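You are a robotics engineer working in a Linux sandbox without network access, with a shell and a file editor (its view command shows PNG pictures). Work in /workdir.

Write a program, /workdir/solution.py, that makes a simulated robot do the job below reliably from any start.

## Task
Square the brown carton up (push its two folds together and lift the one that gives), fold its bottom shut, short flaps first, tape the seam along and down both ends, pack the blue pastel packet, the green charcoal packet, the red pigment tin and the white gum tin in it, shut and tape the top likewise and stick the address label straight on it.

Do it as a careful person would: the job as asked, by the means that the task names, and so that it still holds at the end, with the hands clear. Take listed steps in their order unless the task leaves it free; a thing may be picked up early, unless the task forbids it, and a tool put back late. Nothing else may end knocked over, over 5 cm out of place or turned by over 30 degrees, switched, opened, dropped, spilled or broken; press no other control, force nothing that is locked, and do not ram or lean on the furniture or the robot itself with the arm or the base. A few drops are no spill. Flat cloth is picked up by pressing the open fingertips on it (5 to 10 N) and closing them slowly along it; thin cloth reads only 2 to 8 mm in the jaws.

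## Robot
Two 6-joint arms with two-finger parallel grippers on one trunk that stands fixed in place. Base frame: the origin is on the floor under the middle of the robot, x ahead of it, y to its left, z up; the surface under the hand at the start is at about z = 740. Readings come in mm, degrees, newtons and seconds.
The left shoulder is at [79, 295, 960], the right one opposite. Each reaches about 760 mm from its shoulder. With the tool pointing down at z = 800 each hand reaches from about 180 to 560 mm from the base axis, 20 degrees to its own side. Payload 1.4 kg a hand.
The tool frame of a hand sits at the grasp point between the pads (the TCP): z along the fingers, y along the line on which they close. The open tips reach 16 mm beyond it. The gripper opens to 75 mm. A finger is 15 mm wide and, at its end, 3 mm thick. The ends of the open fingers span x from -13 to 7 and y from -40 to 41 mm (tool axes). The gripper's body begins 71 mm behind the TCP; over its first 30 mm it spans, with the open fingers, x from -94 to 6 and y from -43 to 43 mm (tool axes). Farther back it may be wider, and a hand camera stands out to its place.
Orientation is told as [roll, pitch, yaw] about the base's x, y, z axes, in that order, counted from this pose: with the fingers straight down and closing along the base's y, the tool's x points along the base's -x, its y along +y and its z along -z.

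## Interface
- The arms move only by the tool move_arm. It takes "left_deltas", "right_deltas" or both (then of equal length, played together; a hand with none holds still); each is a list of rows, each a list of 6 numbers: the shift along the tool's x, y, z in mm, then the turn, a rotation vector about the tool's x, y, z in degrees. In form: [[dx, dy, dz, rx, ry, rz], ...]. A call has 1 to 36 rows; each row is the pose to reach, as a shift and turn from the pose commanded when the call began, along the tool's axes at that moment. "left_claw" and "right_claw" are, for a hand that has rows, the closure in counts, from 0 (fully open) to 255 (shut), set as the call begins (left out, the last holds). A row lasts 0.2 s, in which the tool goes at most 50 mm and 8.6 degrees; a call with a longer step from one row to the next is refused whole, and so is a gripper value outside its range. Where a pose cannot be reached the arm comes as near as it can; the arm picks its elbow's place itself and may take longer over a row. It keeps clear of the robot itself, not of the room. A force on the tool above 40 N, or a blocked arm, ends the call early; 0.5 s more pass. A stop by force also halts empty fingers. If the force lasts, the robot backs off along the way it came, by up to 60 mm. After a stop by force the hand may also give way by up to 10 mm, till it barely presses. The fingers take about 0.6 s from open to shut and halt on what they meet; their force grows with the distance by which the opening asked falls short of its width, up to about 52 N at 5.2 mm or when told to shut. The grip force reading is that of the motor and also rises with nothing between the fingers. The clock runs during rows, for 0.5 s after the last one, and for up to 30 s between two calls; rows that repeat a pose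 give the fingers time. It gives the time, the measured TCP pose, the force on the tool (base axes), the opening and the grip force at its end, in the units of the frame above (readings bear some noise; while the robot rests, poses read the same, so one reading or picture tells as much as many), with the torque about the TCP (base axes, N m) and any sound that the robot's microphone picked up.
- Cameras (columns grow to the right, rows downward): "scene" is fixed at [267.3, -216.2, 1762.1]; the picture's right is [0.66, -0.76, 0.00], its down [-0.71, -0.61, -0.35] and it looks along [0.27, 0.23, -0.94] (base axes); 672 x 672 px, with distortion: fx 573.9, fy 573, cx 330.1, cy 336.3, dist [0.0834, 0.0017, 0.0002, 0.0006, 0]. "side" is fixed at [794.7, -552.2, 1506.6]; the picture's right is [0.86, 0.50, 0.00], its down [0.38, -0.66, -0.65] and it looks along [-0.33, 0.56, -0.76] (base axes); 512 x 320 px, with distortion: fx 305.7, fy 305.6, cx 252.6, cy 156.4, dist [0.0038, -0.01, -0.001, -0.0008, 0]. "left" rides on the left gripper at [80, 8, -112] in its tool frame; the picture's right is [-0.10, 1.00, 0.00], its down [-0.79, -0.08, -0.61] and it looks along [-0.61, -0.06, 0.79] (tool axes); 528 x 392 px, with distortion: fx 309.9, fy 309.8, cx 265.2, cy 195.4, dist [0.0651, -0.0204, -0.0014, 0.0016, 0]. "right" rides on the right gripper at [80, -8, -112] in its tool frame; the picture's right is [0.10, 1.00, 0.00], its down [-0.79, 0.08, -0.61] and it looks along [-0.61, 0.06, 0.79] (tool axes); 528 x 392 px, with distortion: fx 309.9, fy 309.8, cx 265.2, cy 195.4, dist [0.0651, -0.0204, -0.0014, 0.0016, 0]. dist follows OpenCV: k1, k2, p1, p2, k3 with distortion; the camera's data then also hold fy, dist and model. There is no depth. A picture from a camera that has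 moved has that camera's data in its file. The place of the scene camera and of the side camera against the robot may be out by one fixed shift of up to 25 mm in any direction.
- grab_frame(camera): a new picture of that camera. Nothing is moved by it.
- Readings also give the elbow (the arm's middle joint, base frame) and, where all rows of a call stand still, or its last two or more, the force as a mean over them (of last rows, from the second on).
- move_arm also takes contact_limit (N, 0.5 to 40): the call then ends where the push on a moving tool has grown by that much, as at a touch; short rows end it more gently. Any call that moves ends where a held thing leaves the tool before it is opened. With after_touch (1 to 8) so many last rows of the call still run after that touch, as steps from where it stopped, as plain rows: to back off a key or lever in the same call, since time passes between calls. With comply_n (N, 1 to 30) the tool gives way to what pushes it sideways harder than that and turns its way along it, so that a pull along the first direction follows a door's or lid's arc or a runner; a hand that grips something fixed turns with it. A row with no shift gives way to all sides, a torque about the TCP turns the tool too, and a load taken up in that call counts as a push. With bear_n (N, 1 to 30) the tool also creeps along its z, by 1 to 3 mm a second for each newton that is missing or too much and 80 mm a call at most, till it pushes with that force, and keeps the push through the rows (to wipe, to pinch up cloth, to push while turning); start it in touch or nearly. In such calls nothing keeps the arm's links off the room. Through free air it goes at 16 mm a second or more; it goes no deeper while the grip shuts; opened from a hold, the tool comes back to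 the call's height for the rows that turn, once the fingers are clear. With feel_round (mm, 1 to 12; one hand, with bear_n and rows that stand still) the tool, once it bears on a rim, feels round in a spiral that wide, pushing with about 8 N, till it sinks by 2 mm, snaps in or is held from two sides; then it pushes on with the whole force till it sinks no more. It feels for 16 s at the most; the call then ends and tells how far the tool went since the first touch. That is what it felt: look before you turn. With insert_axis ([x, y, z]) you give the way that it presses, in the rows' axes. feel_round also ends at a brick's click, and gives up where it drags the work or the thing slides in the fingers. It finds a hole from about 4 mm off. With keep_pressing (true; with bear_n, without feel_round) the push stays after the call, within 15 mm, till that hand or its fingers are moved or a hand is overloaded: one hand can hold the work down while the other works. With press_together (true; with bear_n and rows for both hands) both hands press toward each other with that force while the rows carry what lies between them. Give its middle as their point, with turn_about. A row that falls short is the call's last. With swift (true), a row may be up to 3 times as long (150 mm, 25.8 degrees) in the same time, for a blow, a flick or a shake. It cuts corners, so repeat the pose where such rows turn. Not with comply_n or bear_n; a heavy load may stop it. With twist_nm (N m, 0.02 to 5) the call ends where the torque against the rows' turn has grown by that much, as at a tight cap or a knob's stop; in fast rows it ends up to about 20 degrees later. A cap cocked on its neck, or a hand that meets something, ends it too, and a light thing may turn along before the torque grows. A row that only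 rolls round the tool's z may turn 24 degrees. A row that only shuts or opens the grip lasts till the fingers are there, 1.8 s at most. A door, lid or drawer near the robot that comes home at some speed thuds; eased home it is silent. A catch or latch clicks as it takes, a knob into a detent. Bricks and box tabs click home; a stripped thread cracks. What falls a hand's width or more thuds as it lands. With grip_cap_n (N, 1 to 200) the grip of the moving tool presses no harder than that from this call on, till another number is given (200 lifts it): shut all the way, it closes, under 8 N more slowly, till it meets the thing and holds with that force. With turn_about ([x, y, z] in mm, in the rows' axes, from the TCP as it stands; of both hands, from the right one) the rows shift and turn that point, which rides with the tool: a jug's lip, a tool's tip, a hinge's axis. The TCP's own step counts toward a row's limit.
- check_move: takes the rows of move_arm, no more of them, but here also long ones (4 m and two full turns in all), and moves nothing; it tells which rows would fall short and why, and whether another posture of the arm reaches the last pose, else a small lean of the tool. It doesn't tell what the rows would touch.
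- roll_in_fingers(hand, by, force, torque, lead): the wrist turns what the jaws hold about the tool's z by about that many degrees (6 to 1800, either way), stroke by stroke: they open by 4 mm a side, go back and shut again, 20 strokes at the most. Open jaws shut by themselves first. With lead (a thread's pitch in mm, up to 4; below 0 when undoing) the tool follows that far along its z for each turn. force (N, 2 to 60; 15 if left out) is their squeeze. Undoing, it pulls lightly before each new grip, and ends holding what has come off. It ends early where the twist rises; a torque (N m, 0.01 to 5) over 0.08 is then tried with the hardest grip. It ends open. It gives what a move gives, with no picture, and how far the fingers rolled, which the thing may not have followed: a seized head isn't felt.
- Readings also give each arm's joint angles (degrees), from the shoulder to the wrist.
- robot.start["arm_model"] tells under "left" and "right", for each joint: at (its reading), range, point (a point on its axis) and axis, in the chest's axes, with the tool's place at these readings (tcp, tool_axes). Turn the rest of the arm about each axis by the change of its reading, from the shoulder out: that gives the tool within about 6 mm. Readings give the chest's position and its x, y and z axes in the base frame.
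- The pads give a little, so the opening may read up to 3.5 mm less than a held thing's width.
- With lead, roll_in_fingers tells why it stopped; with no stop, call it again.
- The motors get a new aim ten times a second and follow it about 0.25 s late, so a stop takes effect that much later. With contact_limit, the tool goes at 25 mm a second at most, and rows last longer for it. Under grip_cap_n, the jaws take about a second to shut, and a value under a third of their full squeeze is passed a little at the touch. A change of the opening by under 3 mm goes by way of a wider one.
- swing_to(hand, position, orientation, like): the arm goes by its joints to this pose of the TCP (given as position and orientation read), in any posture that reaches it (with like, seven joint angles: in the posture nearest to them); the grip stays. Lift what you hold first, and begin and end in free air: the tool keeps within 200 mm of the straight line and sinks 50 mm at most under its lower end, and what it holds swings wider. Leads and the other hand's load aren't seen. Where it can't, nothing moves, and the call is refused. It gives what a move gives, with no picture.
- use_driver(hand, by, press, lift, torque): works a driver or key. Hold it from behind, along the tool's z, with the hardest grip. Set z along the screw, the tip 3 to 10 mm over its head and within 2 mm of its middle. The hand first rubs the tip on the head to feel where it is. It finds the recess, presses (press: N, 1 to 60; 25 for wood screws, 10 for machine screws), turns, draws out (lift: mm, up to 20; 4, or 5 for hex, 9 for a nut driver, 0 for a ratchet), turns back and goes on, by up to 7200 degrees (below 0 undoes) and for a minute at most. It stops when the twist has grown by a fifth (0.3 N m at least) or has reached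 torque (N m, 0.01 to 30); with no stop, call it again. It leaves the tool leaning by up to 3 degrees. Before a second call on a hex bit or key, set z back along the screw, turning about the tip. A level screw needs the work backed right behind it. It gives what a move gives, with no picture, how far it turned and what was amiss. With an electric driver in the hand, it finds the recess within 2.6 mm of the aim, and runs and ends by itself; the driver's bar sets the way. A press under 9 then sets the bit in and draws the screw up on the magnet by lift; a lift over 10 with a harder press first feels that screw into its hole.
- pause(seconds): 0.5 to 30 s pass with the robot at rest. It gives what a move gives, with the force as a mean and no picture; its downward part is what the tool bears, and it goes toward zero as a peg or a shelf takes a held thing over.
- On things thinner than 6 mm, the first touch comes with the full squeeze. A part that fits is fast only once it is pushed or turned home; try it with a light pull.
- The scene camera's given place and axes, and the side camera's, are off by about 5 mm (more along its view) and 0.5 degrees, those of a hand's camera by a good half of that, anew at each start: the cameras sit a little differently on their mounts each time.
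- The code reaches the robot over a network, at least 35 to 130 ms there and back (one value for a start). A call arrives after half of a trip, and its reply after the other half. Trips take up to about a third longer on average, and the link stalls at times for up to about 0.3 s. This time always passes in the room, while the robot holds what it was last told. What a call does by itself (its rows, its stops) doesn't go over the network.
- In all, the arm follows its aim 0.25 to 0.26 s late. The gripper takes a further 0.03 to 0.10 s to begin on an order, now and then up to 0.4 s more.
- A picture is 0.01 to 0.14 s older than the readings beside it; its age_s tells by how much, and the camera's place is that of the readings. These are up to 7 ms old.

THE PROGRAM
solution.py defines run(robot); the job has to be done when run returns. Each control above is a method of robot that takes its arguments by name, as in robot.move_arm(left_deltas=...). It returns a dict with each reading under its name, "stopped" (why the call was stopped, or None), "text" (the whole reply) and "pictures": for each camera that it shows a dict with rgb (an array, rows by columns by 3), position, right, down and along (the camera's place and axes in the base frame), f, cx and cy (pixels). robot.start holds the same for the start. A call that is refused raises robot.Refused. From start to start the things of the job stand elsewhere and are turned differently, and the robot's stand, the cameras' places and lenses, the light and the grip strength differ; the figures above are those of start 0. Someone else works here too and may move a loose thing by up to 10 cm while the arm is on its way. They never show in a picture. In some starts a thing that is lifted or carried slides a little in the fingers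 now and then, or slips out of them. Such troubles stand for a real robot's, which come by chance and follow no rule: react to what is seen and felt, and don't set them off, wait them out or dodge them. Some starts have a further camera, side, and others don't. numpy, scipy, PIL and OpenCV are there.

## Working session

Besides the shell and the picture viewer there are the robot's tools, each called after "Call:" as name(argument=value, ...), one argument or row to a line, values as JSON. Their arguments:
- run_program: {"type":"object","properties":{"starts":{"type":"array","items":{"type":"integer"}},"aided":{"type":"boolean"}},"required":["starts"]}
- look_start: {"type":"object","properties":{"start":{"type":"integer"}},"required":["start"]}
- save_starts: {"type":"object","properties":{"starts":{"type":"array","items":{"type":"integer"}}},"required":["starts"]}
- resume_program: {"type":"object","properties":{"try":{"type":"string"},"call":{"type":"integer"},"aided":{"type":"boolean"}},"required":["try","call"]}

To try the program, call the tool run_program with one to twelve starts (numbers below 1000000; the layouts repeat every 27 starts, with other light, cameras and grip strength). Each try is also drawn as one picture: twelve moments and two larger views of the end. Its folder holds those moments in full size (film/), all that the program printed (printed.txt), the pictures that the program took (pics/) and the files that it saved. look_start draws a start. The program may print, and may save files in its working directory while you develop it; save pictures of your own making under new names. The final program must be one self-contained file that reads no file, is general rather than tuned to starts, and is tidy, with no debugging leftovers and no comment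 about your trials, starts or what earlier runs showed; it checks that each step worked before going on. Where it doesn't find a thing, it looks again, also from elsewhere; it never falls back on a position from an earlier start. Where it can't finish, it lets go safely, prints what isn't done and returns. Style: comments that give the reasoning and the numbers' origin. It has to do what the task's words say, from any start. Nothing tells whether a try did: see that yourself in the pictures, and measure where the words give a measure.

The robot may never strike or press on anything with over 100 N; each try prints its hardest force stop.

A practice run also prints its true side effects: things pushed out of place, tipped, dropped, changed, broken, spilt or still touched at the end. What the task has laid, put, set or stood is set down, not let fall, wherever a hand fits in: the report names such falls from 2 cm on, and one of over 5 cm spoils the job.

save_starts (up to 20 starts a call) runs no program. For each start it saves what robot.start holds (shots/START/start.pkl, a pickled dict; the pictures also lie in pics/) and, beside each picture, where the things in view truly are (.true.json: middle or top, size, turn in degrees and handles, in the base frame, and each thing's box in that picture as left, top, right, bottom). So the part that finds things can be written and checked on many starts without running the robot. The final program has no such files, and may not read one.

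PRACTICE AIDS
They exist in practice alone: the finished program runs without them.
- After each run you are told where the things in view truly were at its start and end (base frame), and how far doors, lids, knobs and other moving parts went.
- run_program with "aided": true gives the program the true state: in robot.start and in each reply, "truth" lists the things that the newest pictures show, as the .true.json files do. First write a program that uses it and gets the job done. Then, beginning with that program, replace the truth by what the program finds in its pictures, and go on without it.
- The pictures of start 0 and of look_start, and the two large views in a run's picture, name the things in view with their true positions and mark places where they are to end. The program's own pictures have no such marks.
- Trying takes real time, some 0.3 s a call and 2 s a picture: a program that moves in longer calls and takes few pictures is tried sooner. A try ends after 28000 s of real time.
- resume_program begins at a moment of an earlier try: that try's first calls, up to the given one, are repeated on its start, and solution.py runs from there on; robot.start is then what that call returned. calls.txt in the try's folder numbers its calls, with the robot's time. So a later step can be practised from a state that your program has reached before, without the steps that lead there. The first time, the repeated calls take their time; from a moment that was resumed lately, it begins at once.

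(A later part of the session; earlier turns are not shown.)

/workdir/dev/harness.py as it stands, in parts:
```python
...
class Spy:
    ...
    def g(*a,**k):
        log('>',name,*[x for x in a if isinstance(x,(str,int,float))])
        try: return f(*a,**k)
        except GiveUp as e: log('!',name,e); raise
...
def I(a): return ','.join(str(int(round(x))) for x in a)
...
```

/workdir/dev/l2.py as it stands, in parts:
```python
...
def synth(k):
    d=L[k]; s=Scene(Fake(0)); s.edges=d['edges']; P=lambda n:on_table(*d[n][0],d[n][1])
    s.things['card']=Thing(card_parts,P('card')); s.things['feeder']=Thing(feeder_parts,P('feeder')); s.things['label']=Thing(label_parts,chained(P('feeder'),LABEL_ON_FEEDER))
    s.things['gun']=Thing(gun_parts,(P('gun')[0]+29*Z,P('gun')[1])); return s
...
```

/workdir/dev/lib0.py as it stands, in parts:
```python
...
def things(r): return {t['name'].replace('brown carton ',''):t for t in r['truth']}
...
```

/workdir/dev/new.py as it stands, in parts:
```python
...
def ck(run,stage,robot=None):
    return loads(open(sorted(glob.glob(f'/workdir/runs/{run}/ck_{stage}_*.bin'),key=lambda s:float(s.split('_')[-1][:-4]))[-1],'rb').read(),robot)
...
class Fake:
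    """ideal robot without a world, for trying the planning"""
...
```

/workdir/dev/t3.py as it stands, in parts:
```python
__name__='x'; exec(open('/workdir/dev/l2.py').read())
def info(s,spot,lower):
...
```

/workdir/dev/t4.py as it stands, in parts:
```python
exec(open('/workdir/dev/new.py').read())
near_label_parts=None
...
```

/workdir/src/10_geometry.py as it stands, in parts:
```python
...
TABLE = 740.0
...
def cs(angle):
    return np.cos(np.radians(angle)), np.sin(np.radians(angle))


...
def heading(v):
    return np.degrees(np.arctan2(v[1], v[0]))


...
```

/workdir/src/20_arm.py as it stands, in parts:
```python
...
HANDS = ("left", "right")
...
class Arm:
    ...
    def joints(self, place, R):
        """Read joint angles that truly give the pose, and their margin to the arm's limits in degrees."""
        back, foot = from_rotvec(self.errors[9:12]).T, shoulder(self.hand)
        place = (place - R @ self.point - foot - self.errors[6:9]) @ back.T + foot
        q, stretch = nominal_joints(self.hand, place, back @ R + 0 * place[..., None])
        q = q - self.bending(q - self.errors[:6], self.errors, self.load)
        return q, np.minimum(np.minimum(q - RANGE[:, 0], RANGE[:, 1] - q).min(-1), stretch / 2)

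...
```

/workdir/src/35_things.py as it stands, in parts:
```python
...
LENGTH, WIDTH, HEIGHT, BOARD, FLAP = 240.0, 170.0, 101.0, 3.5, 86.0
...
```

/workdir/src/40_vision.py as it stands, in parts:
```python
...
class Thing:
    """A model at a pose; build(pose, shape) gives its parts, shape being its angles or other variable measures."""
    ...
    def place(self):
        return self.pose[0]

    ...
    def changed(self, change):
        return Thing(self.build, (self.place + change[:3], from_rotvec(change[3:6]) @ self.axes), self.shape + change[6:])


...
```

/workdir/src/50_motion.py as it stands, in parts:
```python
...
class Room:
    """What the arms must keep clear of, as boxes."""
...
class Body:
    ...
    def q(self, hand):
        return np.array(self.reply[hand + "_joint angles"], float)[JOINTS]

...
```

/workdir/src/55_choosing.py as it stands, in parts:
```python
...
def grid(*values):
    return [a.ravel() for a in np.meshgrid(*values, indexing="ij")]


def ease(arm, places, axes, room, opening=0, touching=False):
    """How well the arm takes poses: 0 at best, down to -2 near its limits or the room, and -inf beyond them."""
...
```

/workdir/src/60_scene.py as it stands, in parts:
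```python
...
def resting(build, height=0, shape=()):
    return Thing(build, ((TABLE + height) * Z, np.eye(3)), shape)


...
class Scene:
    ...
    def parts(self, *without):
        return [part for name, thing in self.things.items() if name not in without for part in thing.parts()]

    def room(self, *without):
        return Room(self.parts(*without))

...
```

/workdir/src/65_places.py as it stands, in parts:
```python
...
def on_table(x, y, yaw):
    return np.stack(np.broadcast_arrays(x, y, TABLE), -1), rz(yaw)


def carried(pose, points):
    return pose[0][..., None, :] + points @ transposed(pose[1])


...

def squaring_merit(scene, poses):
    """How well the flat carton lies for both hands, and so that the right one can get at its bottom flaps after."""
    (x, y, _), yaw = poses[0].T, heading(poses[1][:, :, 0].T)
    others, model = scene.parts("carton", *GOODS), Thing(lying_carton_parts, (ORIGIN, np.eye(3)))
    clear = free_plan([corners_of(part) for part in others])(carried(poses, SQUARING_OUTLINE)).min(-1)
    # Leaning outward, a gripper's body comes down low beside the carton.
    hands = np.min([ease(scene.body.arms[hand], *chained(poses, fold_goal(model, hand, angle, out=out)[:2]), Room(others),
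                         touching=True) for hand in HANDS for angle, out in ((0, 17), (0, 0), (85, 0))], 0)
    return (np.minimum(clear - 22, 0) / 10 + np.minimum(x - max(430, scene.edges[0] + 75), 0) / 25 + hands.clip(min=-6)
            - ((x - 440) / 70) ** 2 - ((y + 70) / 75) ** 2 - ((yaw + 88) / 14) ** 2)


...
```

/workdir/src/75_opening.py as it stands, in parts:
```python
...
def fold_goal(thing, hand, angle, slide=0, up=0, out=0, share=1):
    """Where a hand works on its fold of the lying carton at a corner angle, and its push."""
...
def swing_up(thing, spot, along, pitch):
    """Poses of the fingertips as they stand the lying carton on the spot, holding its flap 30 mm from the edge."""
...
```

```bash
cd /workdir && cat src/60_scene.py
```

```text
# ---------------------------------------------------------------- looking

# Joint angles at which an arm waits out of the way, over its own end of the table.
ASIDE = vec(-50, -12, 95, 55, 90, 0)
ORIENTATIONS = cone(-Z, 95, 13000)[0]


def patch(x, y, depth, breadth):
    """A grid of points on the table."""
    return vec(*[(x + i * depth / 2, y + j * breadth / 2, TABLE + 20) for i in (-1, 0, 1) for j in (-1, -0.3, 0.3, 1)])


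# Until the things are found, the hands keep out of all the space that they might fill.
UNKNOWN_ROOM = Room([fixed(block(150, 1200, -900, 900, 0, 810)), fixed(block(500, 1200, -300, 500, 0, 830)),
                     fixed(block(640, 1200, -900, 900, 0, 1020))])
CARTON_AREA, GUN_AREA = patch(430, -200, 330, 520), patch(450, -530, 380, 200)
NEAR_GOODS_AREA, FAR_GOODS_AREA = patch(400, 170, 320, 520), patch(620, 100, 300, 460)
WHOLE_TABLE = [("left", NEAR_GOODS_AREA), ("left", FAR_GOODS_AREA), ("right", CARTON_AREA), ("right", GUN_AREA)]


def resting(build, height=0, shape=()):
    return Thing(build, ((TABLE + height) * Z, np.eye(3)), shape)


# What is searched for: a sample of the thing, and the headings that it may have.
SOUGHT = {"carton": (resting(lying_carton_parts, 0, [FLAT_CORNER] + [0] * 8), np.arange(-150, -29, 4)),
          "gun": (resting(gun_parts, GUN_HEIGHT), np.arange(-60, 90, 5)),
          "label": (resting(label_parts, 75), np.arange(-175, 0, 6)),
          **{name: (resting(build), np.arange(0, 180, 10) if "packet" in name else [0]) for name, build in GOODS.items()}}


def sliding(thing, shift, turn):
    """The spread of a thing that can only slide and turn on the table."""
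    return np.r_[shift, shift, 0, 0, 0, turn, np.zeros(len(thing.shape))]


# A thing in the fingers: its name, the thing as it lay before, the fingertips' pose on it and the width between them.
Held = namedtuple("Held", "name thing grasp width")


class Scene:
    """The robot and all that it knows of the table."""

    def __init__(self, robot):
        self.body = Body(robot)
        self.eyes = Eyes(self.body.arms)
        self.things = {}
        self.turned_over = False
        self.packed = {}            # the goods that are in the carton, with their places in its axes
        self.in_hand = {}           # for each hand that holds a thing, the Held
        self.lost = {}              # for each hand that has lost a thing, the Held and where the hand was
        self.carton_doubts = []     # other states in which the carton may be, if the present step goes wrong
        self.gun_home = None        # the pose in which the gun lay when it was first taken
        self.dabbing = None         # the right hand's axes for pressing on the label
        self.edges = None           # x of the table's front edge, y of its left edge
        self.rng = np.random.default_rng(0)
        self.first_views = {hand: self.view_of(hand, robot.start) for hand in HANDS}

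    def parts(self, *without):
        return [part for name, thing in self.things.items() if name not in without for part in thing.parts()]

    def room(self, *without):
        return Room(self.parts(*without))

    def view_of(self, hand, reply):
        body = self.body
        # The other arm is masked out, but not what it holds.
        bare = copy(body.arms[other(hand)])
        bare.held = NOTHING
        return View(reply["pictures"][hand], body.arms[hand], body.q(hand), body.opening(hand), bare.balls(body.q(other(hand))))

    def picture(self, hand):
        return self.view_of(hand, self.body.robot.grab_frame(camera=hand))

    def vantage(self, hand, points, room, distances=(230, 420), unlike=()):
        """A free posture, not far off, from which the camera sees the points, and differently from earlier views."""
        body, lens, n = self.body, self.first_views[hand], len(ORIENTATIONS)
        arm, axes = body.arms[hand], ORIENTATIONS @ MOUNT[hand][1]
        # The lower half of the picture is mostly filled by the fingers.
        sight = apply(axes, unit(self.rng.uniform((-0.3, -0.4, 1), (0.3, -0.05, 1), (n, 3))))
        eye = points.mean(0) - sight * self.rng.uniform(*distances, (n, 1))
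        q, margin = arm.joints(eye + apply(ORIENTATIONS, arm.point - MOUNT[hand][0]), ORIENTATIONS)
        q, eye, axes, sight = (a[(margin > 4) & (sight[:, 2] < -0.45)] for a in (q, eye, axes, sight))
        seen = lens.shows(*lens.project((ORIGIN, np.eye(3)), (points - eye[:, None]) @ axes))
        merit = -0.5 * sight[:, 2] - np.abs(q - body.drives[hand].aim).max(1) / 250
        if unlike:
            merit += np.min([norm(sight - unit(points.mean(0) - self.eyes.camera(view)[0])).clip(max=0.7)
                             + (norm((q - view.q)[:, :5]) / 60 + 2 * (view.hand != hand)).clip(max=1.3)
                             for view in unlike], 0)
        free = body.gap_function(hand, room, body.drives[other(hand)].aim)
        others = body.arms[other(hand)].balls(body.q(other(hand)))
        best = np.argsort(-merit - 3 * seen.mean(1))[:500]
        best = best[free(q[best]) > 30][:120]
        if not len(best):
            raise GiveUp(f"the {hand} hand finds no place to look from")
        rays = points[:, None] + np.linspace(0.12, 0.9, 14)[:, None] * (eye[best, None, None] - points[:, None])
        clear = (room.gaps(rays, 0).min(-1) > 6) & (ball_gap((rays, np.zeros(14)), others) > 10)
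        return q[best[np.argmax(merit[best] + 3 * (seen[best] & clear).mean(1))]]

    def look(self, hand, points, room=None, **wishes):
        room = room or self.room()
        for tries_left in (2, 1, 0):
            try:
                self.body.travel({hand: self.vantage(hand, points, room, **wishes)}, room)
                return self.picture(hand)
            except GiveUp:
                if not tries_left:
                    raise

    def holds(self, hand):
        # The pads give, so the opening reads up to 3.5 mm less than the width.
        return -7 < self.body.opening(hand) - self.in_hand[hand].width < 4

    def check_hold(self, hand):
        if not self.holds(hand):
            raise GiveUp(f"the {self.in_hand[hand].name} is not in the fingers")

    def hover(self, name, hand, grasp, height):
        """Bring the open hand to so high over a grasp of a thing, till its camera agrees to within a few mm."""
        for _ in range(4):
            before = self.things[name]
            if not self.confirm(name, hand):
                raise GiveUp(f"the {name} was no longer in its place")
            place, axes = chained(self.things[name].pose, grasp)
            if norm(self.things[name].place - before.place) < 5 and self.things[name].share > 0.55:
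                break
            self.body.move({hand: Goal(place + height * Z, axes)}, rows=2)
        return place, axes

    def step_aside(self, *hands):
        self.body.travel({hand: ASIDE for hand in hands}, self.room())

    def search(self, name, views, learn=False, spread=(7, 5)):
        """Search the whole table for a thing, and note where it is.  False if the views do not show it."""
        sample, yaws = SOUGHT[name]
        spread = sliding(sample, spread[0], spread[1] * (len(yaws) > 1))
        for guess, score in candidates(self.eyes, views, sample, yaws, self.edges, self.parts(name)):
            found = self.eyes.fit(guess, views, spread, learn) if score > 0.3 else guess
            if found.share > 0.48:
                self.things[name] = found
                return True
        return False

    def hunt(self, name, views, areas, room=None, **wishes):
        """Search the views for a thing, then further ones of the (hand, area)s till it shows."""
        for hand, area in [*areas, (None, None)]:
            if views and self.search(name, views, **wishes):
                return
            if hand:
                self.body.travel({other(hand): ASIDE}, room or self.room())
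                views.append(self.look(hand, area, room, distances=(280, 480), unlike=views))
        raise GiveUp(f"the {name} was not found")

    def confirm(self, name, *hands):
        """Take a thing's place anew from where the hands are.  False if it had to be looked for from elsewhere."""
        old, views = self.things[name], [self.picture(hand) for hand in hands]
        least = 0.25 if old.faint else 0.5
        found = self.eyes.fit(old, views, sliding(old, 5, 4 * (len(SOUGHT[name][1]) > 1)), least=0.8 * least)
        if found.share > least and norm(found.place - old.place) < 14:
            self.things[name], found.faint = found, old.faint
            return True
        corners = outline_of(old)
        around = patch(*corners.mean(0)[:2], *(np.ptp(corners, axis=0)[:2] + 160))
        views.append(self.look(hands[-1], around, unlike=views))
        self.hunt(name, views, [(hands[0], around), *WHOLE_TABLE])
        self.things[name].faint = norm(self.things[name].place - old.place) < 14
        return False


def survey(scene):
    """Find everything, from postures that differ enough to tell the arms' errors as well."""
    views = list(scene.first_views.values())
    for hand, areas in (("right", [CARTON_AREA] * 3 + [FAR_GOODS_AREA, CARTON_AREA, CARTON_AREA, GUN_AREA, GUN_AREA]),
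                        ("left", [NEAR_GOODS_AREA, FAR_GOODS_AREA] * 2 + [CARTON_AREA] * 4)):
        scene.body.travel({other(hand): ASIDE}, UNKNOWN_ROOM)
        for area in areas:
            views.append(scene.look(hand, area, UNKNOWN_ROOM, distances=(330, 520), unlike=views))
    interpret(scene, views)


def interpret(scene, views):
    eyes, things = scene.eyes, scene.things
    # The flat carton is large enough to be found while the cameras' poses are still some degrees off.
    scene.edges = table_edges(eyes, views)[0] + 15, 600
    scene.hunt("carton", views, [("left", CARTON_AREA), ("right", CARTON_AREA)], UNKNOWN_ROOM, learn=True, spread=(20, 5))
    scene.edges = table_edges(eyes, views)
    scene.hunt("gun", views, [("right", GUN_AREA)] * 2, UNKNOWN_ROOM, learn=True)
    # Sunlight on the table can look as white as the card, so only the back right is searched for it.
    back_right = scene.edges[0] + 330, 80
    foot, _ = next(candidates(eyes, views, resting(card_foot_parts), np.arange(-111, -68, 3), back_right, scene.parts()))
    things["card"] = Thing(card_parts, foot.pose)
    elsewhere = [("left", FAR_GOODS_AREA), ("left", NEAR_GOODS_AREA), ("right", FAR_GOODS_AREA), ("right", CARTON_AREA)]
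    scene.hunt("label", views, elsewhere, UNKNOWN_ROOM, learn=True)
    things["feeder"] = Thing(feeder_parts, chained(things["label"].pose, inverse(LABEL_ON_FEEDER)))
    for name in GOODS:
        scene.hunt(name, views, elsewhere, UNKNOWN_ROOM)
    things["carton"] = eyes.fit(things["carton"], views, sliding(things["carton"], 5, 2))
```

```bash
cd /workdir && cat > dev/t5.py <<'E'
exec(open('/workdir/dev/new.py').read())
s=ck('064_start21','02',Fake(21))
thing=s.things['carton']; room=s.room('carton'); body=s.body
print('folding',s.folding_spot[0],'squaring',s.squaring_spot[0],heading(s.squaring_spot[1][:,0]),'feeder',s.things['feeder'].place, 'edges',s.edges)
def best(thing):
    out=[]
    for right, along, pitch in zip(*grid(np.arange(0, 241, 20), [30, 0, -30], [32, 40])):
        spot = s.folding_spot[0] - right * Y, s.folding_spot[1]
        places, axes = swing_up(thing, spot, along, pitch)
        before = places[0] - 38 * thing.axes[:, 1] + (11 - (FLAP - 30) * cs(pitch)[1]) * Z
        P=np.vstack([before, places]); A=axes[np.r_[0, :len(axes)]]
        e=ease(body.arms["right"], P,A, room); q,m=body.arms['right'].joints(P,A)
        out.append((m.min(),e.min(),right,along,pitch,m,q[m.argmin()]))
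    out.sort(key=lambda o:-o[0]); return out
for o in best(thing)[:4]: print(o)
for dy in (0,20,40,60,80,100):
  for dx in (0,20):
    t=thing.changed(np.r_[dx,dy,0,0,0,0,np.zeros(9)]); o=best(t)[0]; print(dx,dy,o[:5])
E
python dev/t5.py; grep -h "square the carton up |" runs/06[0-4]*/log.txt runs/05*/log.txt | cut -c1-100
```

```text
folding [ 390.   -101.87  740.  ] squaring [ 428. -152.  740.] -82.0 feeder [604.2   57.79 740.  ] edges (np.float64(200.0), np.float64(446.0))
(np.float64(-7.817265600660143), np.float64(-inf), np.int64(0), np.int64(-30), np.int64(40), array([-7.82,  2.37,  7.81, 16.63, 26.06, 21.59, 14.33, 14.96, 13.6 , 10.57,  4.08, 20.75]), array([ 36.99, -45.82, 159.99,  16.73, 106.78, -70.48]))
(np.float64(-7.817265600660143), np.float64(-inf), np.int64(20), np.int64(-30), np.int64(40), array([-7.82,  2.37,  7.02, 15.04, 23.71, 22.21, 15.45, 16.44, 15.49, 13.07,  8.1 , 24.11]), array([ 36.99, -45.82, 159.99,  16.73, 106.78, -70.48]))
(np.float64(-7.817265600660143), np.float64(-inf), np.int64(40), np.int64(-30), np.int64(40), array([-7.82,  2.37,  6.23, 13.46, 21.38, 22.73, 16.35, 17.67, 17.06, 15.09, 10.99, 26.23]), array([ 36.99, -45.82, 159.99,  16.73, 106.78, -70.48]))
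(np.float64(-7.817265600660143), np.float64(-inf), np.int64(60), np.int64(-30), np.int64(40), array([-7.82,  2.37,  5.46, 11.9 , 19.09, 23.15, 17.06, 18.7 , 18.38, 16.76, 13.25, 28.04]), array([ 36.99, -45.82, 159.99,  16.73, 106.78, -70.48]))
0 0 (np.float64(-7.817265600660143), np.float64(-inf), np.int64(0), np.int64(-30), np.int64(40))
20 0 (np.float64(-1.795347036679381), np.float64(-inf), np.int64(0), np.int64(-30), np.int64(40))
0 20 (np.float64(-2.519865348451461), np.float64(-inf), np.int64(0), np.int64(-30), np.int64(40))
20 20 (np.float64(2.596262988560632), np.float64(-0.7403737011439369), np.int64(0), np.int64(-30), np.int64(40))
0 40 (np.float64(2.971811275897643), np.float64(-0.7028188724102358), np.int64(0), np.int64(-30), np.int64(40))
20 40 (np.float64(7.26760413616978), np.float64(-0.2732395863830219), np.int64(20), np.int64(-30), np.int64(40))
0 60 (np.float64(8.42737485290753), np.float64(-0.15726251470924701), np.int64(40), np.int64(-30), np.int64(40))
20 60 (np.float64(12.020477141696354), np.float64(0.0), np.int64(60), np.int64(-30), np.int64(40))
0 80 (np.float64(13.717956426442178), np.float64(-0.35282135009765625), np.int64(80), np.int64(-30), np.int64(40))
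20 80 (np.float64(16.728884779403074), np.float64(0.0), np.int64(120), np.int64(-30), np.int64(40))
0 100 (np.float64(17.834035971617666), np.float64(-0.7760804494222004), np.int64(120), np.int64(-30), np.int64(40))
20 100 (np.float64(17.834035971617695), np.float64(0.0), np.int64(120), np.int64(-30), np.int64(40))
216.6 square the carton up | c 465,-185,828 hd -88 up 0,0,100 lw=89 rw=89
194.9 square the carton up | c 443,-178,828 hd -89 up 0,0,100 lw=89 rw=89
150.4 square the carton up | c 464,-175,828 hd -84 up 0,0,100 lw=89 rw=89
211.6 square the carton up | c 443,-169,828 hd -86 up 0,0,100 lw=89 rw=89
193.6 square the carton up | c 433,-171,828 hd -87 up 0,0,100 lw=89 rw=89
204.4 square the carton up | c 449,-184,828 hd -89 up -1,0,100 lw=89 rw=89
159.9 square the carton up | c 452,-167,828 hd -88 up -1,0,100 lw=89 rw=89
243.4 square the carton up | c 422,-179,828 hd -87 up 0,0,100 lw=89 rw=89
195.4 square the carton up | c 458,-170,828 hd -90 up 0,0,100 lw=89 rw=89
244.8 square the carton up | c 445,-182,828 hd -88 up -1,0,100 lw=89 rw=89
203.4 square the carton up | c 436,-137,828 hd -89 up 0,0,100 lw=89 rw=89
265.2 square the carton up | c 438,-178,828 hd -81 up -1,0,100 lw=89 rw=89
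287.9 square the carton up | c 456,-195,828 hd -87 up 0,0,100 lw=89 rw=89
252.1 square the carton up | c 447,-179,828 hd -87 up 0,0,100 lw=89 rw=89
178.5 square the carton up | c 451,-169,828 hd -86 up 0,0,100 lw=89 rw=89
268.2 square the carton up | c 454,-236,828 hd -78 up -1,0,100 lw=89 rw=89
386.4 square the carton up | c 452,-189,828 hd -81 up -1,0,100 lw=89 rw=89
230.5 square the carton up | c 435,-165,828 hd -85 up 0,0,100 lw=89 rw=89
228.8 square the carton up | c 449,-178,828 hd -93 up 0,0,100 lw=89 rw=89
221.8 square the carton up | c 416,-189,828 hd -92 up -1,0,100 lw=89 rw=89
223.7 square the carton up | c 425,-202,828 hd -83 up -1,0,100 lw=89 rw=89
244.0 square the carton up | c 448,-168,828 hd -86 up -1,0,100 lw=89 rw=89
219.6 square the carton up | c 477,-165,828 hd -84 up 0,0,100 lw=89 rw=89
225.7 square the carton up | c 461,-130,828 hd -84 up -1,0,100 lw=89 rw=89
181.6 square the carton up | c 447,-159,828 hd -86 up -1,0,100 lw=88 rw=88
217.2 square the carton up | c 444,-114,828 hd -94 up 0,0,100 lw=89 rw=89
216.2 square the carton up | c 466,-180,828 hd -88 up 0,0,100 lw=89 rw=89
242.1 square the carton up | c 427,-181,828 hd -86 up 0,0,100 lw=89 rw=89
260.8 square the carton up | c 440,-174,828 hd -85 up -1,0,100 lw=89 rw=89
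```

```bash
cd /workdir && cat dev/l2.py | head -40; cat src/35_things.py | sed -n 1,73p
```

```text
exec(open('/workdir/dev/new.py').read())
L=pickle.load(open('/workdir/dev/layouts.pkl','rb'))
def synth(k):
    d=L[k]; s=Scene(Fake(0)); s.edges=d['edges']; P=lambda n:on_table(*d[n][0],d[n][1])
    s.things['card']=Thing(card_parts,P('card')); s.things['feeder']=Thing(feeder_parts,P('feeder')); s.things['label']=Thing(label_parts,chained(P('feeder'),LABEL_ON_FEEDER))
    s.things['gun']=Thing(gun_parts,(P('gun')[0]+29*Z,P('gun')[1])); return s
if __name__=='__main__':
  def fit(s,t,*a,**k): t.share=1; return t
  Eyes.fit=fit; Scene.picture=lambda s,h:s.first_views[h]; _c=choose_pinch
  def choose_pinch(s):
    g,a=_c(s); print('skew %d %d'%(heading(g[:,2])-90,a),end=' '); return g,a
  for k in L:
    try:
        s=synth(k); s.step_aside(*HANDS); s.things['carton']=standing(choose_taping_spot(s,(90,90)),90,(90,90),(90,90)); print(k,end=': '); stick_label(s); c=s.things['carton']; print('ok',I(c.place[:2]),round(heading(c.axes[:,0])),end='; ')
    except (GiveUp,KeyError) as e: print(repr(e))


# The carton's own axes: x along the long walls, y from the front wall to the back wall, z from the
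# bottom to the top.  The sizes are inner ones, as the walls hinge at their inner faces.
LENGTH, WIDTH, HEIGHT, BOARD, FLAP = 240.0, 170.0, 101.0, 3.5, 86.0
FLAT_CORNER = 2.0


def carton_side(length, hinge, slit):
    half = length / 2
    return (block(-half, half, -BOARD / 2, BOARD / 2, -hinge, hinge), hinge,
            block(slit - half, half - slit, -BOARD / 2, BOARD / 2, 0, FLAP))


# Front, right, back, left.  The short flaps hinge one board lower, so that the long ones lie on them.
SIDES = [carton_side(LENGTH, HEIGHT / 2, 4), carton_side(WIDTH, HEIGHT / 2 - BOARD, 3)] * 2
CORNER, BOTTOM, TOP = 0, slice(1, 5), slice(5, 9)


def carton_parts(pose, shape):
    """shape: the angle between the front and left walls, then the folds of the bottom and the top flaps."""
    corner = shape[CORNER]
    end = WIDTH / 2 * vec(*cs(corner), 0)
    walls = ((-end, 0), (LENGTH / 2 * X, corner), (end, 180), (-LENGTH / 2 * X, 180 + corner))
    parts = []
    for (middle, angle), (wall, hinge, flap), bottom, top in zip(walls, SIDES, shape[BOTTOM], shape[TOP]):
        R = rz(angle)
        frame = chained(pose, (middle - BOARD / 2 * R[:, 1], R))
        parts += [Part(wall, frame, "brown"),
                  Part(flap, chained(frame, (-hinge * Z, about(0, bottom + 180))), "brown"),
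                  Part(flap, chained(frame, (hinge * Z, about(0, -top))), "brown")]
    return parts


def lying_carton_parts(pose, shape):
    """The carton on its front wall.  The pose is that wall's middle on the table, x toward the right fold."""
    upright = chained(pose, (BOARD * Z, about(0, 90)))
    return carton_parts(chained(upright, (WIDTH / 2 * vec(*cs(shape[CORNER]), 0), np.eye(3))), shape)


def rigid(*pieces):
    """The build function of a thing made of fixed (shape, colour) pieces."""
    return lambda pose, shape: [Part(piece, pose, colour) for piece, colour in pieces]


# The goods, each from the middle of its foot; x runs along a packet.
GOODS = {"blue packet": rigid((block(-50, 50, -27, 27, 0, 24), "blue")),
         "green packet": rigid((block(-55, 55, -17, 17, 0, 22), "green")),
         "red tin": rigid((drum(0, 0, 24, 0, 42), None), (drum(0, 0, 24, 35, 42), "red"),
                          (drum(0, 0, 19, 41.8, 42.2), "white")),
         "white tin": rigid((drum(0, 0, 21, 0, 36), "pale"), (drum(0, 0, 21, 35.6, 36), "white"))}
# The tape gun, from the middle of its roller: x from the handle to the nose, z up as it lies on its side.
gun_parts = rigid((block(-295, -168, 23, 44, -14.5, 14.5), "red"), (drum(-107, 60.5, 54, -24, 24), "orange"),
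                  (drum(-107, 60.5, 37, 24, 24.4), "red"), (drum(-107, 60.5, 37, -24.4, -24), "red"),
                  (drum(0, 0, 11, 25, 25.4), "black"), (drum(0, 0, 11, -25.4, -25), "black"),
                  (block(-60, 12, -12, 30, -26, 26), None), (block(-185, -160, 40, 80, -29, -20), None))
GUN_HEIGHT = 29
# What shows only when the gun is held up: the steel plate on which it lies, and the tape round the roller.
gun_underside_parts = rigid((Prism([(-183, 15), (0, -6), (4, 2), (-75, 77), (-183, 77)], -29, -26), "pale"),
                            (Prism([(-53, 60), (-10.5, -6.5), (-5, -11.5), (3, -12), (10, -7), (12, 2)], -24, 24), "orange"))
# The label from its middle, and the feeder from the middle of its foot; y runs from the label's free end.
LABEL = block(-38, 38, -57, 57, -0.3, 0.3)
label_parts = rigid((LABEL, "white"))
# From close by, a label that fills the picture no longer looks whiter than the rest.
near_label_parts = rigid((LABEL, "pale"))
feeder_parts = rigid((block(-58, 58, -50, 58, 0, 74), "black"))
LABEL_ON_FEEDER = (vec(0, -26, 75), np.eye(3))
# The instruction card is found by a strip along its lower edge, from which it leans back by 30 degrees.
card_foot_parts = rigid((block(-210, 210, 0, 50, 0, 2), "white"))


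def card_parts(pose, shape):
    return [Part(block(-215, 215, -3, 30, 0, 305), chained(pose, (ORIGIN, about(0, -30))), None)]
```

```bash
cd /workdir && cat src/50_motion.py
```

```text
# ---------------------------------------------------------------- moving

class GiveUp(Exception):
    """A step could not be done."""


def fixed(shape):
    return Part(shape, (ORIGIN, np.eye(3)), None)


class Room:
    """What the arms must keep clear of, as boxes."""

    # The robot's own bench, which carries the arms, and the space over it that the robot guards:
    # with room to spare, and as closely as check_move shows it.
    BENCH = fixed(block(-200, 170, -390, 390, 0, 919))
    WIDE_GUARD = [fixed(block(-200, 110, -120, 120, 0, 1050))]
    CLOSE_GUARD = [fixed(block(-200, 10, -150, 150, 0, 1150)), fixed(block(5, 115, 245, 355, 0, 1030))]

    def __init__(self, parts, guard=WIDE_GUARD):
        parts = [self.BENCH, *guard, *parts]
        self.axes = np.hstack([part.pose[1] for part in parts]).astype(np.float32)
        self.middles = np.hstack([part.pose[0] @ part.pose[1] + part.shape.middle for part in parts]).astype(np.float32)
        self.halves = np.hstack([part.shape.half for part in parts]).astype(np.float32)

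    def gaps(self, centres, radii):
        """Distance of each ball from the nearest box or the table."""
        over = np.abs(centres.astype(np.float32) @ self.axes - self.middles) - self.halves
        x, y, z = (np.maximum(over[..., k::3], 0) for k in range(3))
        return np.minimum(np.sqrt((x * x + y * y + z * z).min(-1)), centres[..., 2] - TABLE) - radii


def ball_gap(a, b):
    """Least distance between two sets of balls."""
    squares = (a[0] ** 2).sum(-1)[..., :, None] + (b[0] ** 2).sum(-1)[..., None, :] - 2 * a[0] @ transposed(b[0])
    return (np.sqrt(np.maximum(squares, 0)) - a[1][:, None] - b[1]).min((-1, -2))


def other(hand):
    return HANDS[hand == "left"]


# About how many mm the hand's farthest point goes for a degree of each joint.
SWEEP = vec(8, 8, 7, 4.5, 3.5, 2)
# The joints' stiffness in N m per degree, their friction in degrees (a fixed part and a part per N m),
# and how far they sink for each N m of gravity; all from comparing commands with readings.
STIFFNESS = np.radians(vec(80, 80, 80, 10, 10, 10))
FRICTION, FRICTION_RISE = vec(0.33, 0.16, 0.56, 0.8, 0.85, 0.85), vec(0.13, 0.18, 0.13, 1, 1, 1)
SINKING = vec(0, 0.035, 0.05, 0.1, 0.65, 0.3)
# A row may go 50 mm and 8.6 degrees.
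ROW_SHIFT, ROW_TURN, MOST_ROWS = 46, 8.1, 36

Goal = namedtuple("Goal", "place axes force", defaults=(None, ORIGIN))


def between(a, b, n):
    return a + np.outer(np.arange(1, n + 1) / n, b - a)


def find_way(start, end, gap, margin):
    """Postures from start to end, joined by straight lines on which gap(postures) stays over the margin.

    Near an end that is itself closer than that, no more is asked than to draw away.
    """
    ends = np.array([start, end])
    at_ends = gap(ends) - 1.5

    def distance(a, b):
        return norm((a - b) * SWEEP)

    def free_part(a, b):
        way = between(a, b, int(distance(a, b) / 18) + 1)
        need = np.minimum(margin, (at_ends + 0.12 * distance(way[:, None], ends)).min(1))
        return way[:np.r_[gap(way) < need, True].argmax()], len(way)

    def free(a, b):
        way, n = free_part(a, b)
        return len(way) == n

    if free(start, end):
        return [end]
    rng = np.random.default_rng(0)
    trees = [[start], [end]]
    parents = [[-1], [-1]]

    def grow(k, target):
        i = int(np.argmin(distance(np.array(trees[k]), target)))
        way, n = free_part(trees[k][i], target)
        for q in way[::-4][::-1]:
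            trees[k].append(q)
            parents[k].append(i)
            i = len(trees[k]) - 1
        return i, len(way) == n

    def branch(k, i):
        return [] if i < 0 else branch(k, parents[k][i]) + [trees[k][i]]

    for count in range(600):
        k = count % 2
        target = trees[k][rng.integers(len(trees[k]))] + rng.normal(0, 18, 6) - vec(0, 8, 0, 0, 0, 0)
        i = grow(k, target.clip(RANGE[:, 0] + 2, RANGE[:, 1] - 2))[0]
        j, met = grow(1 - k, trees[k][i])
        if met:
            way = (branch(k, i) + branch(1 - k, j)[-2::-1])[::1 - 2 * k]
            break
    else:
        return None
    for sweep in range(3):
        if sweep:
            way = [start, *np.vstack([between(a, b, 5) for a, b in zip(way, way[1:])])]
        short, i = [way[0]], 0
        while i < len(way) - 1:
            i = next((j for j in range(len(way) - 1, i + 1, -1) if free(way[i], way[j])), i + 1)
            short.append(way[i])
        way = short
    return way[1:]


class Drive:
    """What one arm has been told, and the allowance for its soft, sticking joints."""

    def __init__(self, arm, q):
        self.arm = arm
        self.aim = q                    # the joint readings that are wanted
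        self.sent = q                   # the joint angles that are commanded
        self.force = ORIGIN             # the wanted push on the work
        self.sense = np.zeros(6)        # the way in which each joint moved last
        self.trim = np.zeros(6)
        self.sure = True                # whether the robot is known to count from the same command
        # Learnt for each joint: the error of FRICTION as a share of it, and a fixed offset.
        self.learnt = np.zeros((6, 2))
        self.doubt = np.tile(np.diag([0.2, 0.3]) ** 2, (6, 1, 1))

    def allowances(self, q, force):
        """The lead that holds posture and force, and the further lead that overcomes friction."""
        c = nominal_chain(self.arm.hand, q)
        bare, loaded = gravity_torques(c, NO_LOAD), gravity_torques(c, self.arm.load)
        push = torques(c, c.place + c.axes @ self.arm.point, force)
        lead = (push + bare - loaded) / STIFFNESS - SINKING * bare + self.learnt[:, 1] + self.trim
        return lead, (FRICTION + FRICTION_RISE * np.abs(loaded - push)) * (1 + self.learnt[:, 0])

    def commands(self, qs, forces):
        lead, friction = self.allowances(qs, forces)
        senses = []
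        for step in np.diff(np.vstack([self.aim, qs]), axis=0):
            self.sense = np.where(np.abs(step) > 0.02, np.sign(step), self.sense)
            senses.append(self.sense)
        self.aim, self.force = qs[-1], forces[-1]
        return (qs + lead + friction * senses).clip(RANGE[:, 0] + 0.3, RANGE[:, 1] - 0.3)

    def learn(self, q, moved):
        """One Kalman step for each joint that has come to rest after a clear move through free air."""
        row = np.c_[self.sense * self.allowances(q, ORIGIN)[1], np.ones(6)] * moved[:, None]
        self.doubt = self.doubt + np.diag([0.02, 0.04]) ** 2
        gain = apply(self.doubt, row)
        gain /= ((gain * row).sum(1) + 0.25 ** 2)[:, None]
        self.learnt += gain * (self.aim - q).clip(-3, 3)[:, None]
        self.doubt = self.doubt - gain[:, :, None] * (row[:, None, :] @ self.doubt)

    def felt(self, q):
        """The push on the work, from how far the joints lag behind their commands."""
        c = nominal_chain(self.arm.hand, q)
        lead, friction = self.allowances(q, ORIGIN)
        J = np.cross(c.hinges, c.place + c.axes @ self.arm.point - c.points) / 1000 / STIFFNESS[:, None]
        return np.linalg.lstsq(J / friction[:, None], (self.sent - q - lead) / friction, rcond=None)[0]


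class Body:
    """The two arms, moved by goals for their true tool poses."""

    def __init__(self, robot):
        self.robot, self.reply = robot, robot.start
        self.arms = {hand: Arm(hand) for hand in HANDS}
        self.drives = {hand: Drive(self.arms[hand], self.q(hand)) for hand in HANDS}
        self.heard = []

    def q(self, hand):
        return np.array(self.reply[hand + "_joint angles"], float)[JOINTS]

    def pose(self, hand):
        return self.arms[hand].pose(self.q(hand))

    def aim(self, hand):
        return Goal(*self.arms[hand].pose(self.drives[hand].aim), self.drives[hand].force)

    def felt(self, hand):
        return self.drives[hand].felt(self.q(hand))

    def opening(self, hand):
        return self.reply[hand + "_opening"]

    def note(self, reply):
        self.reply = reply
        self.heard += re.findall(r"rip|snap|thud", str(reply.get("heard", "")))

    def wait(self, seconds):
        self.note(self.robot.pause(seconds=seconds))

    def send(self, commands, openings=None, **options):
        """Play rows of commanded joint angles.  False if the robot ended the move early."""
        ways = {hand: np.vstack([self.drives[hand].sent, qs]) for hand, qs in commands.items()}
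        splits = 1
        for hand, way in ways.items():
            c = nominal_chain(hand, way)
            steps = pose_step((c.place[:-1], c.axes[:-1]), (c.place[1:], c.axes[1:]))
            splits = np.maximum(splits, np.ceil(np.maximum(norm(steps[:, :3]) / ROW_SHIFT, norm(steps[:, 3:]) / ROW_TURN)))
        ways = {hand: np.vstack([between(a, b, int(n)) for a, b, n in zip(way, way[1:], splits)])
                for hand, way in ways.items()}
        for hand, opening in (openings or {}).items():
            self.arms[hand].opening = max(opening, 0)
            options[hand + "_claw"] = int(round(255 * (1 - np.clip(opening, 0, 75) / 75)))
        for first in range(0, int(splits.sum()), MOST_ROWS):
            for hand, way in ways.items():
                rows, drive = way[first:first + MOST_ROWS], self.drives[hand]
                options[hand + "_deltas"] = pose_step(nominal_chain(hand, drive.sent), nominal_chain(hand, rows)).tolist()
                drive.sent = rows[-1]
            self.note(self.robot.move_arm(**options))
            if self.reply["stopped"] or any("out of reach" in key for key in self.reply):
                # From here on the robot counts from about where the hands are.
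                for hand, drive in self.drives.items():
                    drive.sure = False
                    if hand in ways or self.reply["stopped"]:
                        drive.aim = drive.sent = self.q(hand)
                        drive.force, drive.trim = ORIGIN, np.zeros(6)
                return False
        return True

    def agree(self, hand):
        """Rows count from the last command, which a stop leaves in doubt.  A swing is given outright and ends that."""
        drive = self.drives[hand]
        place, axes = nominal_chain(hand, drive.sent)[:2]
        angles = Rotation.from_matrix(axes @ DOWN).as_euler("xyz", degrees=True)
        with suppress(self.robot.Refused):
            self.note(self.robot.swing_to(hand=hand, position=place.tolist(), orientation=angles.tolist(),
                                          like=np.insert(drive.sent, 2, 0).tolist()))
            drive.sure = not self.reply["stopped"]

    def allowed(self, hand, goals):
        """Whether the robot would take a hand through the goals, with the other arm standing as it does."""
        drive = copy(self.drives[hand])
        places, axes, forces = map(np.array, zip(*goals))
        commands = drive.commands(self.arms[hand].joints(places, axes)[0], forces)
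        rows = pose_step(nominal_chain(hand, drive.sent), nominal_chain(hand, commands))
        return "other arm" not in self.robot.check_move(**{hand + "_deltas": rows.tolist()})["text"]

    def play(self, ways, openings=None, **options):
        """Follow, for each hand, rows of (wanted joint readings, wanted push); the shorter way waits at its end."""
        n = max(len(qs) for qs, _ in ways.values())
        padded = {hand: [np.pad(rows, ((0, n - len(rows)), (0, 0)), "edge") for rows in way] for hand, way in ways.items()}
        return self.send({hand: self.drives[hand].commands(*way) for hand, way in padded.items()}, openings, **options)

    def move(self, goals, openings=None, step=25, rows=1, rest=0, **options):
        """Straight lines through each hand's goals, all hands keeping in step.

        A line takes at least so many rows, none longer than step; rest adds rows that stand still.
        """
        goals = {hand: [way] if isinstance(way, Goal) else list(way) for hand, way in goals.items()}
        last = {hand: self.aim(hand) for hand in goals}
        lines = {hand: [] for hand in goals}
        for stage in zip(*goals.values()):
            stage = {hand: goal._replace(axes=last[hand].axes) if goal.axes is None else goal
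                     for hand, goal in zip(goals, stage)}
            steps = {hand: pose_step(last[hand], goal) for hand, goal in stage.items()}
            n = int(np.ceil(max(rows, *(max(norm(s[:3]) / step, norm(s[3:]) / 7) for s in steps.values()))))
            for hand, goal in stage.items():
                lines[hand].append((*stepped(last[hand], between(np.zeros(6), steps[hand], n)),
                                    between(last[hand].force, goal.force, n)))
            last = stage
        ways = {}
        for hand, line in lines.items():
            places, axes, forces = (np.concatenate(column + (column[-1][-1:],) * rest) for column in zip(*line))
            qs, margins = self.arms[hand].joints(places, axes)
            if margins.min() < -8:
                raise GiveUp(f"the {hand} hand cannot reach {places[margins.argmin()].round()}")
            ways[hand] = qs.clip(RANGE[:, 0], RANGE[:, 1]), forces
        if not self.play(ways, openings, **options) and self.reply["stopped"]:
            raise GiveUp("a move was stopped: " + self.reply["stopped"])

    def grip(self, hand, opening, rows=3, **options):
        return self.send({hand: [self.drives[hand].sent] * rows}, {hand: opening}, **options)

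    def settle(self, *hands, within=1.5):
        """Take out what is left between aim and reading, in free air."""
        for _ in range(3):
            commands = {}
            for hand in hands:
                drive = self.drives[hand]
                miss = drive.aim - self.q(hand)
                if norm(self.aim(hand).place - self.pose(hand)[0]) > within or np.abs(miss).max() > 1:
                    far = np.abs(miss) * SWEEP > 0.8
                    drive.trim = drive.trim + far * miss * np.where(np.sign(miss) == drive.sense, 0.9, 0.3)
                    drive.sense = np.where(far, np.sign(miss), drive.sense)
                    commands[hand] = drive.commands(np.tile(drive.aim, (2, 1)), np.tile(drive.force, (2, 1)))
            if not commands:
                return
            self.send(commands)

    def gap_function(self, hand, room, beside):
        """How near postures of one arm come to the room and to the other arm at the posture beside."""
        others = self.arms[other(hand)].balls(beside)

        def gap(qs):
            balls = self.arms[hand].balls(qs)
            return np.minimum(room.gaps(*balls).min(-1), ball_gap(balls, others) - 8)
        return gap

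    def paced(self, hand, way):
        """Rows along a chain of postures, slower at its corners so that they are not cut."""
        rows = []
        for a, b in zip([self.drives[hand].aim, *way], way):
            fine = nominal_chain(hand, np.vstack([a, between(a, b, 8)]))
            steps = pose_step((fine.place[:-1], fine.axes[:-1]), (fine.place[1:], fine.axes[1:]))
            n = int(8 * max(norm(steps[:, :3]).max() / 43, norm(steps[:, 3:]).max() / 7.6)) + 1
            rows.append(a + np.outer(np.r_[np.arange(0.5, n), n] / n, b - a))
        return np.vstack(rows)

    def travel(self, targets, room, openings=None, margin=20):
        """Take the hands through free air to postures or goals, together where that is safe."""
        targets = {hand: self.arms[hand].joints(*target[:2])[0] if isinstance(target, Goal) else target
                   for hand, target in targets.items()}
        targets = {hand: q.clip(RANGE[:, 0] + 0.5, RANGE[:, 1] - 0.5) for hand, q in targets.items()
                   if hand in (openings or {}) or np.abs(q - self.drives[hand].aim).max() > 0.1}
        for hand in targets:
            if not self.drives[hand].sure:
                self.agree(hand)
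        if not targets:
            return
        for hand, opening in (openings or {}).items():
            if opening < self.arms[hand].opening - 30:
                self.grip(hand, opening, rows=1)
            self.arms[hand].opening = max(opening, self.arms[hand].opening)
        for order in (list(targets), list(targets)[::-1])[:len(targets)]:
            now, ways = {hand: self.drives[hand].aim for hand in HANDS}, {}
            for hand in order:
                gap = self.gap_function(hand, room, now[other(hand)])
                way = gap(targets[hand]) > -4 and find_way(now[hand], targets[hand], gap, margin)
                if not way:
                    break
                ways[hand], now[hand] = self.paced(hand, way), targets[hand]
            else:
                break
        else:
            raise GiveUp("no free way for the " + " and ".join(targets) + " hand")
        if len(ways) == 2:
            # The second hand sets off as early as it can without meeting the first.
            first, second = order
            for delay in (*range(0, len(ways[first]), 3), len(ways[first])):
                late = np.vstack([np.tile(self.drives[second].aim, (delay, 1)), ways[second]])
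                n = max(len(late), len(ways[first]))
                both = [self.arms[hand].balls(np.pad(qs, ((0, n - len(qs)), (0, 0)), "edge"))
                        for hand, qs in ((first, ways[first]), (second, late))]
                gaps = ball_gap(*both)
                if gaps.min() > min(40, gaps[0] - 3, gaps[-1] - 3):
                    break
            ways[second] = late
        for hand in ways:
            self.drives[hand].trim = np.zeros(6)
        if self.play({hand: (qs, np.zeros((len(qs), 3))) for hand, qs in ways.items()}, openings):
            for hand, qs in ways.items():
                self.drives[hand].learn(self.q(hand), np.abs(qs[-1] - qs[max(0, len(qs) - 6)]) > 1.5)
        elif self.reply["stopped"]:
            # An arm that strains to lift a load the last bit of the way is taken to be blocked.
            if max(np.abs(self.q(hand) - q).max() for hand, q in targets.items()) > 5:
                raise GiveUp("a move through free air was stopped")
        elif margin > 25:
            raise GiveUp("the robot refuses the way")
        else:
            self.travel(targets, room, openings, margin + 20)

    def carry_low(self, hand, goal, room):
        """Take what the hand holds to above the goal, no higher than needed, so that a slip would do no harm."""
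        here, gap = self.aim(hand), self.gap_function(hand, room, self.drives[other(hand)].aim)
        for rise in (16, 35, 60, 100):
            level = max(goal.place[2] + rise, here.place[2])
            start, end = (Goal(vec(*pose.place[:2], level), pose.axes) for pose in (here, goal))
            q, margin = self.arms[hand].joints(*poses_between(start, end, 30))
            if margin.min() > 0 and gap(q).min() > min(8, gap(q[[0, -1]]).min() - 1):
                return self.move({hand: [start, end]}, step=25)
        self.move({hand: Goal(here.place + 40 * Z)})
        self.travel({hand: Goal(goal.place + 55 * Z, goal.axes)}, room)
```

```bash
cd /workdir && cat > dev/t6.py <<'E'
__name__='x'; exec(open('/workdir/dev/l2.py').read())
def lift_ease(s,thing):
    room=s.room('carton'); out=[]
    for right, along, pitch in zip(*grid(np.arange(0, 241, 40), [30, 0, -30], [32, 40])):
        spot = s.folding_spot[0] - right * Y, s.folding_spot[1]
        places, axes = swing_up(thing, spot, along, pitch)
        before = places[0] - 38 * thing.axes[:, 1] + (11 - (FLAP - 30) * cs(pitch)[1]) * Z
        P=np.vstack([before, places]); A=axes[np.r_[0, :len(axes)]]
        e=ease(s.body.arms["right"], P,A, room); q,m=s.body.arms['right'].joints(P,A)
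        out.append((np.isfinite(e).all(),m.min()))
    return max(out)
for k in L:
    s=synth(k); s.things['carton']=resting(lying_carton_parts,0,[2]+[0]*8)
    spots = on_table(*grid(np.arange(380, 500, 6.0), np.arange(-160, 30, 8.0), np.arange(-100, -69, 3.0)))
    m=squaring_merit(s,spots); i=m.argmax(); spot=spots[0][i],spots[1][i]
    x = max(390, s.edges[0] + 92); s.folding_spot=on_table(x, 300 - np.sqrt(max(0, 520 ** 2 - (x - 60) ** 2)), -90)
    if spot[0][1]>-90 and k%4: continue
    th=Thing(lying_carton_parts,spot,[2]+[0]*8); u=th.axes[:,0]; room=s.room('carton'); others=Room(s.parts('carton'))
    print(k,I([*spot[0][:2],heading(u)]),'feeder',I(s.things['feeder'].place[:2]))
    for slide in (30,50,70,90,110):
        gaps=[]
        for ang in (110,126,142):
            w=th.changed(np.r_[slide*u,0,0,0,ang-2,np.zeros(8)])
            pts=np.vstack([carried(p.pose,np.array([(a,b,c) for a in np.linspace(-1,1,7) for b in (0,) for c in np.linspace(-1,1,5)])*p.shape.half+p.shape.middle) for p in w.parts()]); pts=pts[pts[:,2]>TABLE+30]
            gaps.append(others.gaps(pts,0).min())
        es=[]
        for h in HANDS:
            G=[fold_goal(th,h,a,slide=slide) for a in (85,108,120,131,142)]; P=np.array([g.place for g in G]); A=np.array([g.axes for g in G])
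            es+= [ease(s.body.arms[h],P,A,room,touching=True).min(), s.body.arms[h].joints(P,A)[1].min()]
        print('   ',slide,'gap',I(gaps),'ease/margin',np.array(es),'lift %d %.0f'%lift_ease(s,th.changed(np.r_[.85*slide*u,0,0,0,86,np.zeros(8)])))
E
python dev/t6.py
```

```text
0 434,-48,-91 feeder 670,210
    30 gap 31,48,28 ease/margin [ 0.   25.71 -0.57  4.31] lift 0 16
    50 gap 31,48,37 ease/margin [ 0.   29.39  0.   11.14] lift 0 16
    70 gap 31,48,37 ease/margin [ 0.   32.98  0.   16.65] lift 0 16
    90 gap 31,48,37 ease/margin [ 0.   36.46  0.   21.5 ] lift 0 16
    110 gap 31,48,37 ease/margin [ 0.   39.76  0.   25.96] lift 0 15
4 440,-64,-88 feeder 631,133
    30 gap 28,7,3 ease/margin [-0.21 34.11  0.   13.34] lift 1 16
    50 gap 31,22,4 ease/margin [-0.19 37.69  0.   18.78] lift 1 16
    70 gap 31,35,8 ease/margin [ 0.  40.1  0.  23.6] lift 1 16
    90 gap 31,48,16 ease/margin [ 0.   40.48  0.   28.04] lift 1 15
    110 gap 31,48,30 ease/margin [ 0.   37.93  0.   32.22] lift 1 15
8 440,-72,-88 feeder 682,60
    30 gap 28,24,37 ease/margin [ 0.   35.59  0.   15.65] lift 1 16
    50 gap 31,27,30 ease/margin [ 0.   39.12  0.   20.8 ] lift 1 16
    70 gap 31,34,23 ease/margin [ 0.   40.24  0.   25.44] lift 1 15
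    90 gap 31,44,27 ease/margin [ 0.   40.67  0.   29.76] lift 1 15
    110 gap 31,48,29 ease/margin [ 0.   36.15  0.   33.85] lift 1 15
12 434,-72,-88 feeder 677,71
    30 gap 31,25,33 ease/margin [ 0.   36.4   0.   16.32] lift 0 16
    50 gap 31,31,27 ease/margin [ 0.   39.94  0.   21.33] lift 1 16
    70 gap 31,36,26 ease/margin [ 0.   40.25  0.   25.88] lift 1 14
    90 gap 31,41,28 ease/margin [ 0.   40.7   0.   30.14] lift 1 15
    110 gap 31,47,33 ease/margin [ 0.   38.83  0.   34.2 ] lift 1 15
16 440,-72,-88 feeder 646,205
    30 gap 31,48,32 ease/margin [ 0.   35.59  0.   15.65] lift 1 16
    50 gap 31,48,37 ease/margin [ 0.   39.12  0.   20.8 ] lift 1 16
    70 gap 31,48,37 ease/margin [ 0.   40.24  0.   25.44] lift 1 15
    90 gap 31,48,37 ease/margin [ 0.   40.67  0.   29.76] lift 1 15
    110 gap 31,48,37 ease/margin [ 0.   36.15  0.   33.85] lift 1 15
17 434,-128,-91 feeder 646,55
    30 gap 28,7,3 ease/margin [ 0.   39.12  0.   25.86] lift 1 14
    50 gap 31,21,3 ease/margin [ 0.   35.02  0.   30.07] lift 1 11
    70 gap 31,35,8 ease/margin [ 0.   30.56  0.   34.09] lift 1 14
    90 gap 31,45,14 ease/margin [ 0.   25.75  0.   37.98] lift 1 15
    110 gap 31,48,29 ease/margin [ 0.   20.63  0.   41.69] lift 1 13
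20 440,-72,-88 feeder 705,102
    30 gap 31,48,37 ease/margin [ 0.   35.59  0.   15.65] lift 1 16
    50 gap 31,48,37 ease/margin [ 0.   39.12  0.   20.8 ] lift 1 16
    70 gap 31,48,37 ease/margin [ 0.   40.24  0.   25.44] lift 1 15
    90 gap 31,48,37 ease/margin [ 0.   40.67  0.   29.76] lift 1 15
    110 gap 31,48,37 ease/margin [ 0.   36.15  0.   33.85] lift 1 15
21 428,-136,-82 feeder 605,78
    30 gap 23,4,3 ease/margin [ 0.   42.7   0.   38.47] lift 1 8
    50 gap 31,19,3 ease/margin [ 0.   43.68  0.   42.15] lift 1 11
    70 gap 31,31,5 ease/margin [ 0.   44.76  0.   45.52] lift 1 7
    90 gap 31,44,13 ease/margin [ 0.   39.4   0.   46.23] lift 1 2
    110 gap 31,48,25 ease/margin [ 0.   32.62  0.   46.17] lift 0 -2
24 440,-72,-88 feeder 634,281
    30 gap 31,48,37 ease/margin [ 0.   35.59  0.   15.65] lift 1 13
    50 gap 31,48,37 ease/margin [ 0.   39.12  0.   20.8 ] lift 1 13
    70 gap 31,48,37 ease/margin [ 0.   40.24  0.   25.44] lift 1 13
    90 gap 31,48,37 ease/margin [ 0.   40.67  0.   29.76] lift 1 13
    110 gap 31,48,37 ease/margin [ 0.   36.15  0.   33.85] lift 1 13
25 434,-96,-88 feeder 623,106
    30 gap 23,11,3 ease/margin [ 0.   39.99  0.   22.34] lift 0 15
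    50 gap 31,21,3 ease/margin [ 0.   40.33  0.   26.81] lift 1 14
    70 gap 31,31,11 ease/margin [ 0.   40.81  0.   31.02] lift 1 14
    90 gap 31,47,18 ease/margin [ 0.   38.21  0.   35.04] lift 1 14
    110 gap 31,48,25 ease/margin [ 0.   33.08  0.   38.92] lift 1 15
```

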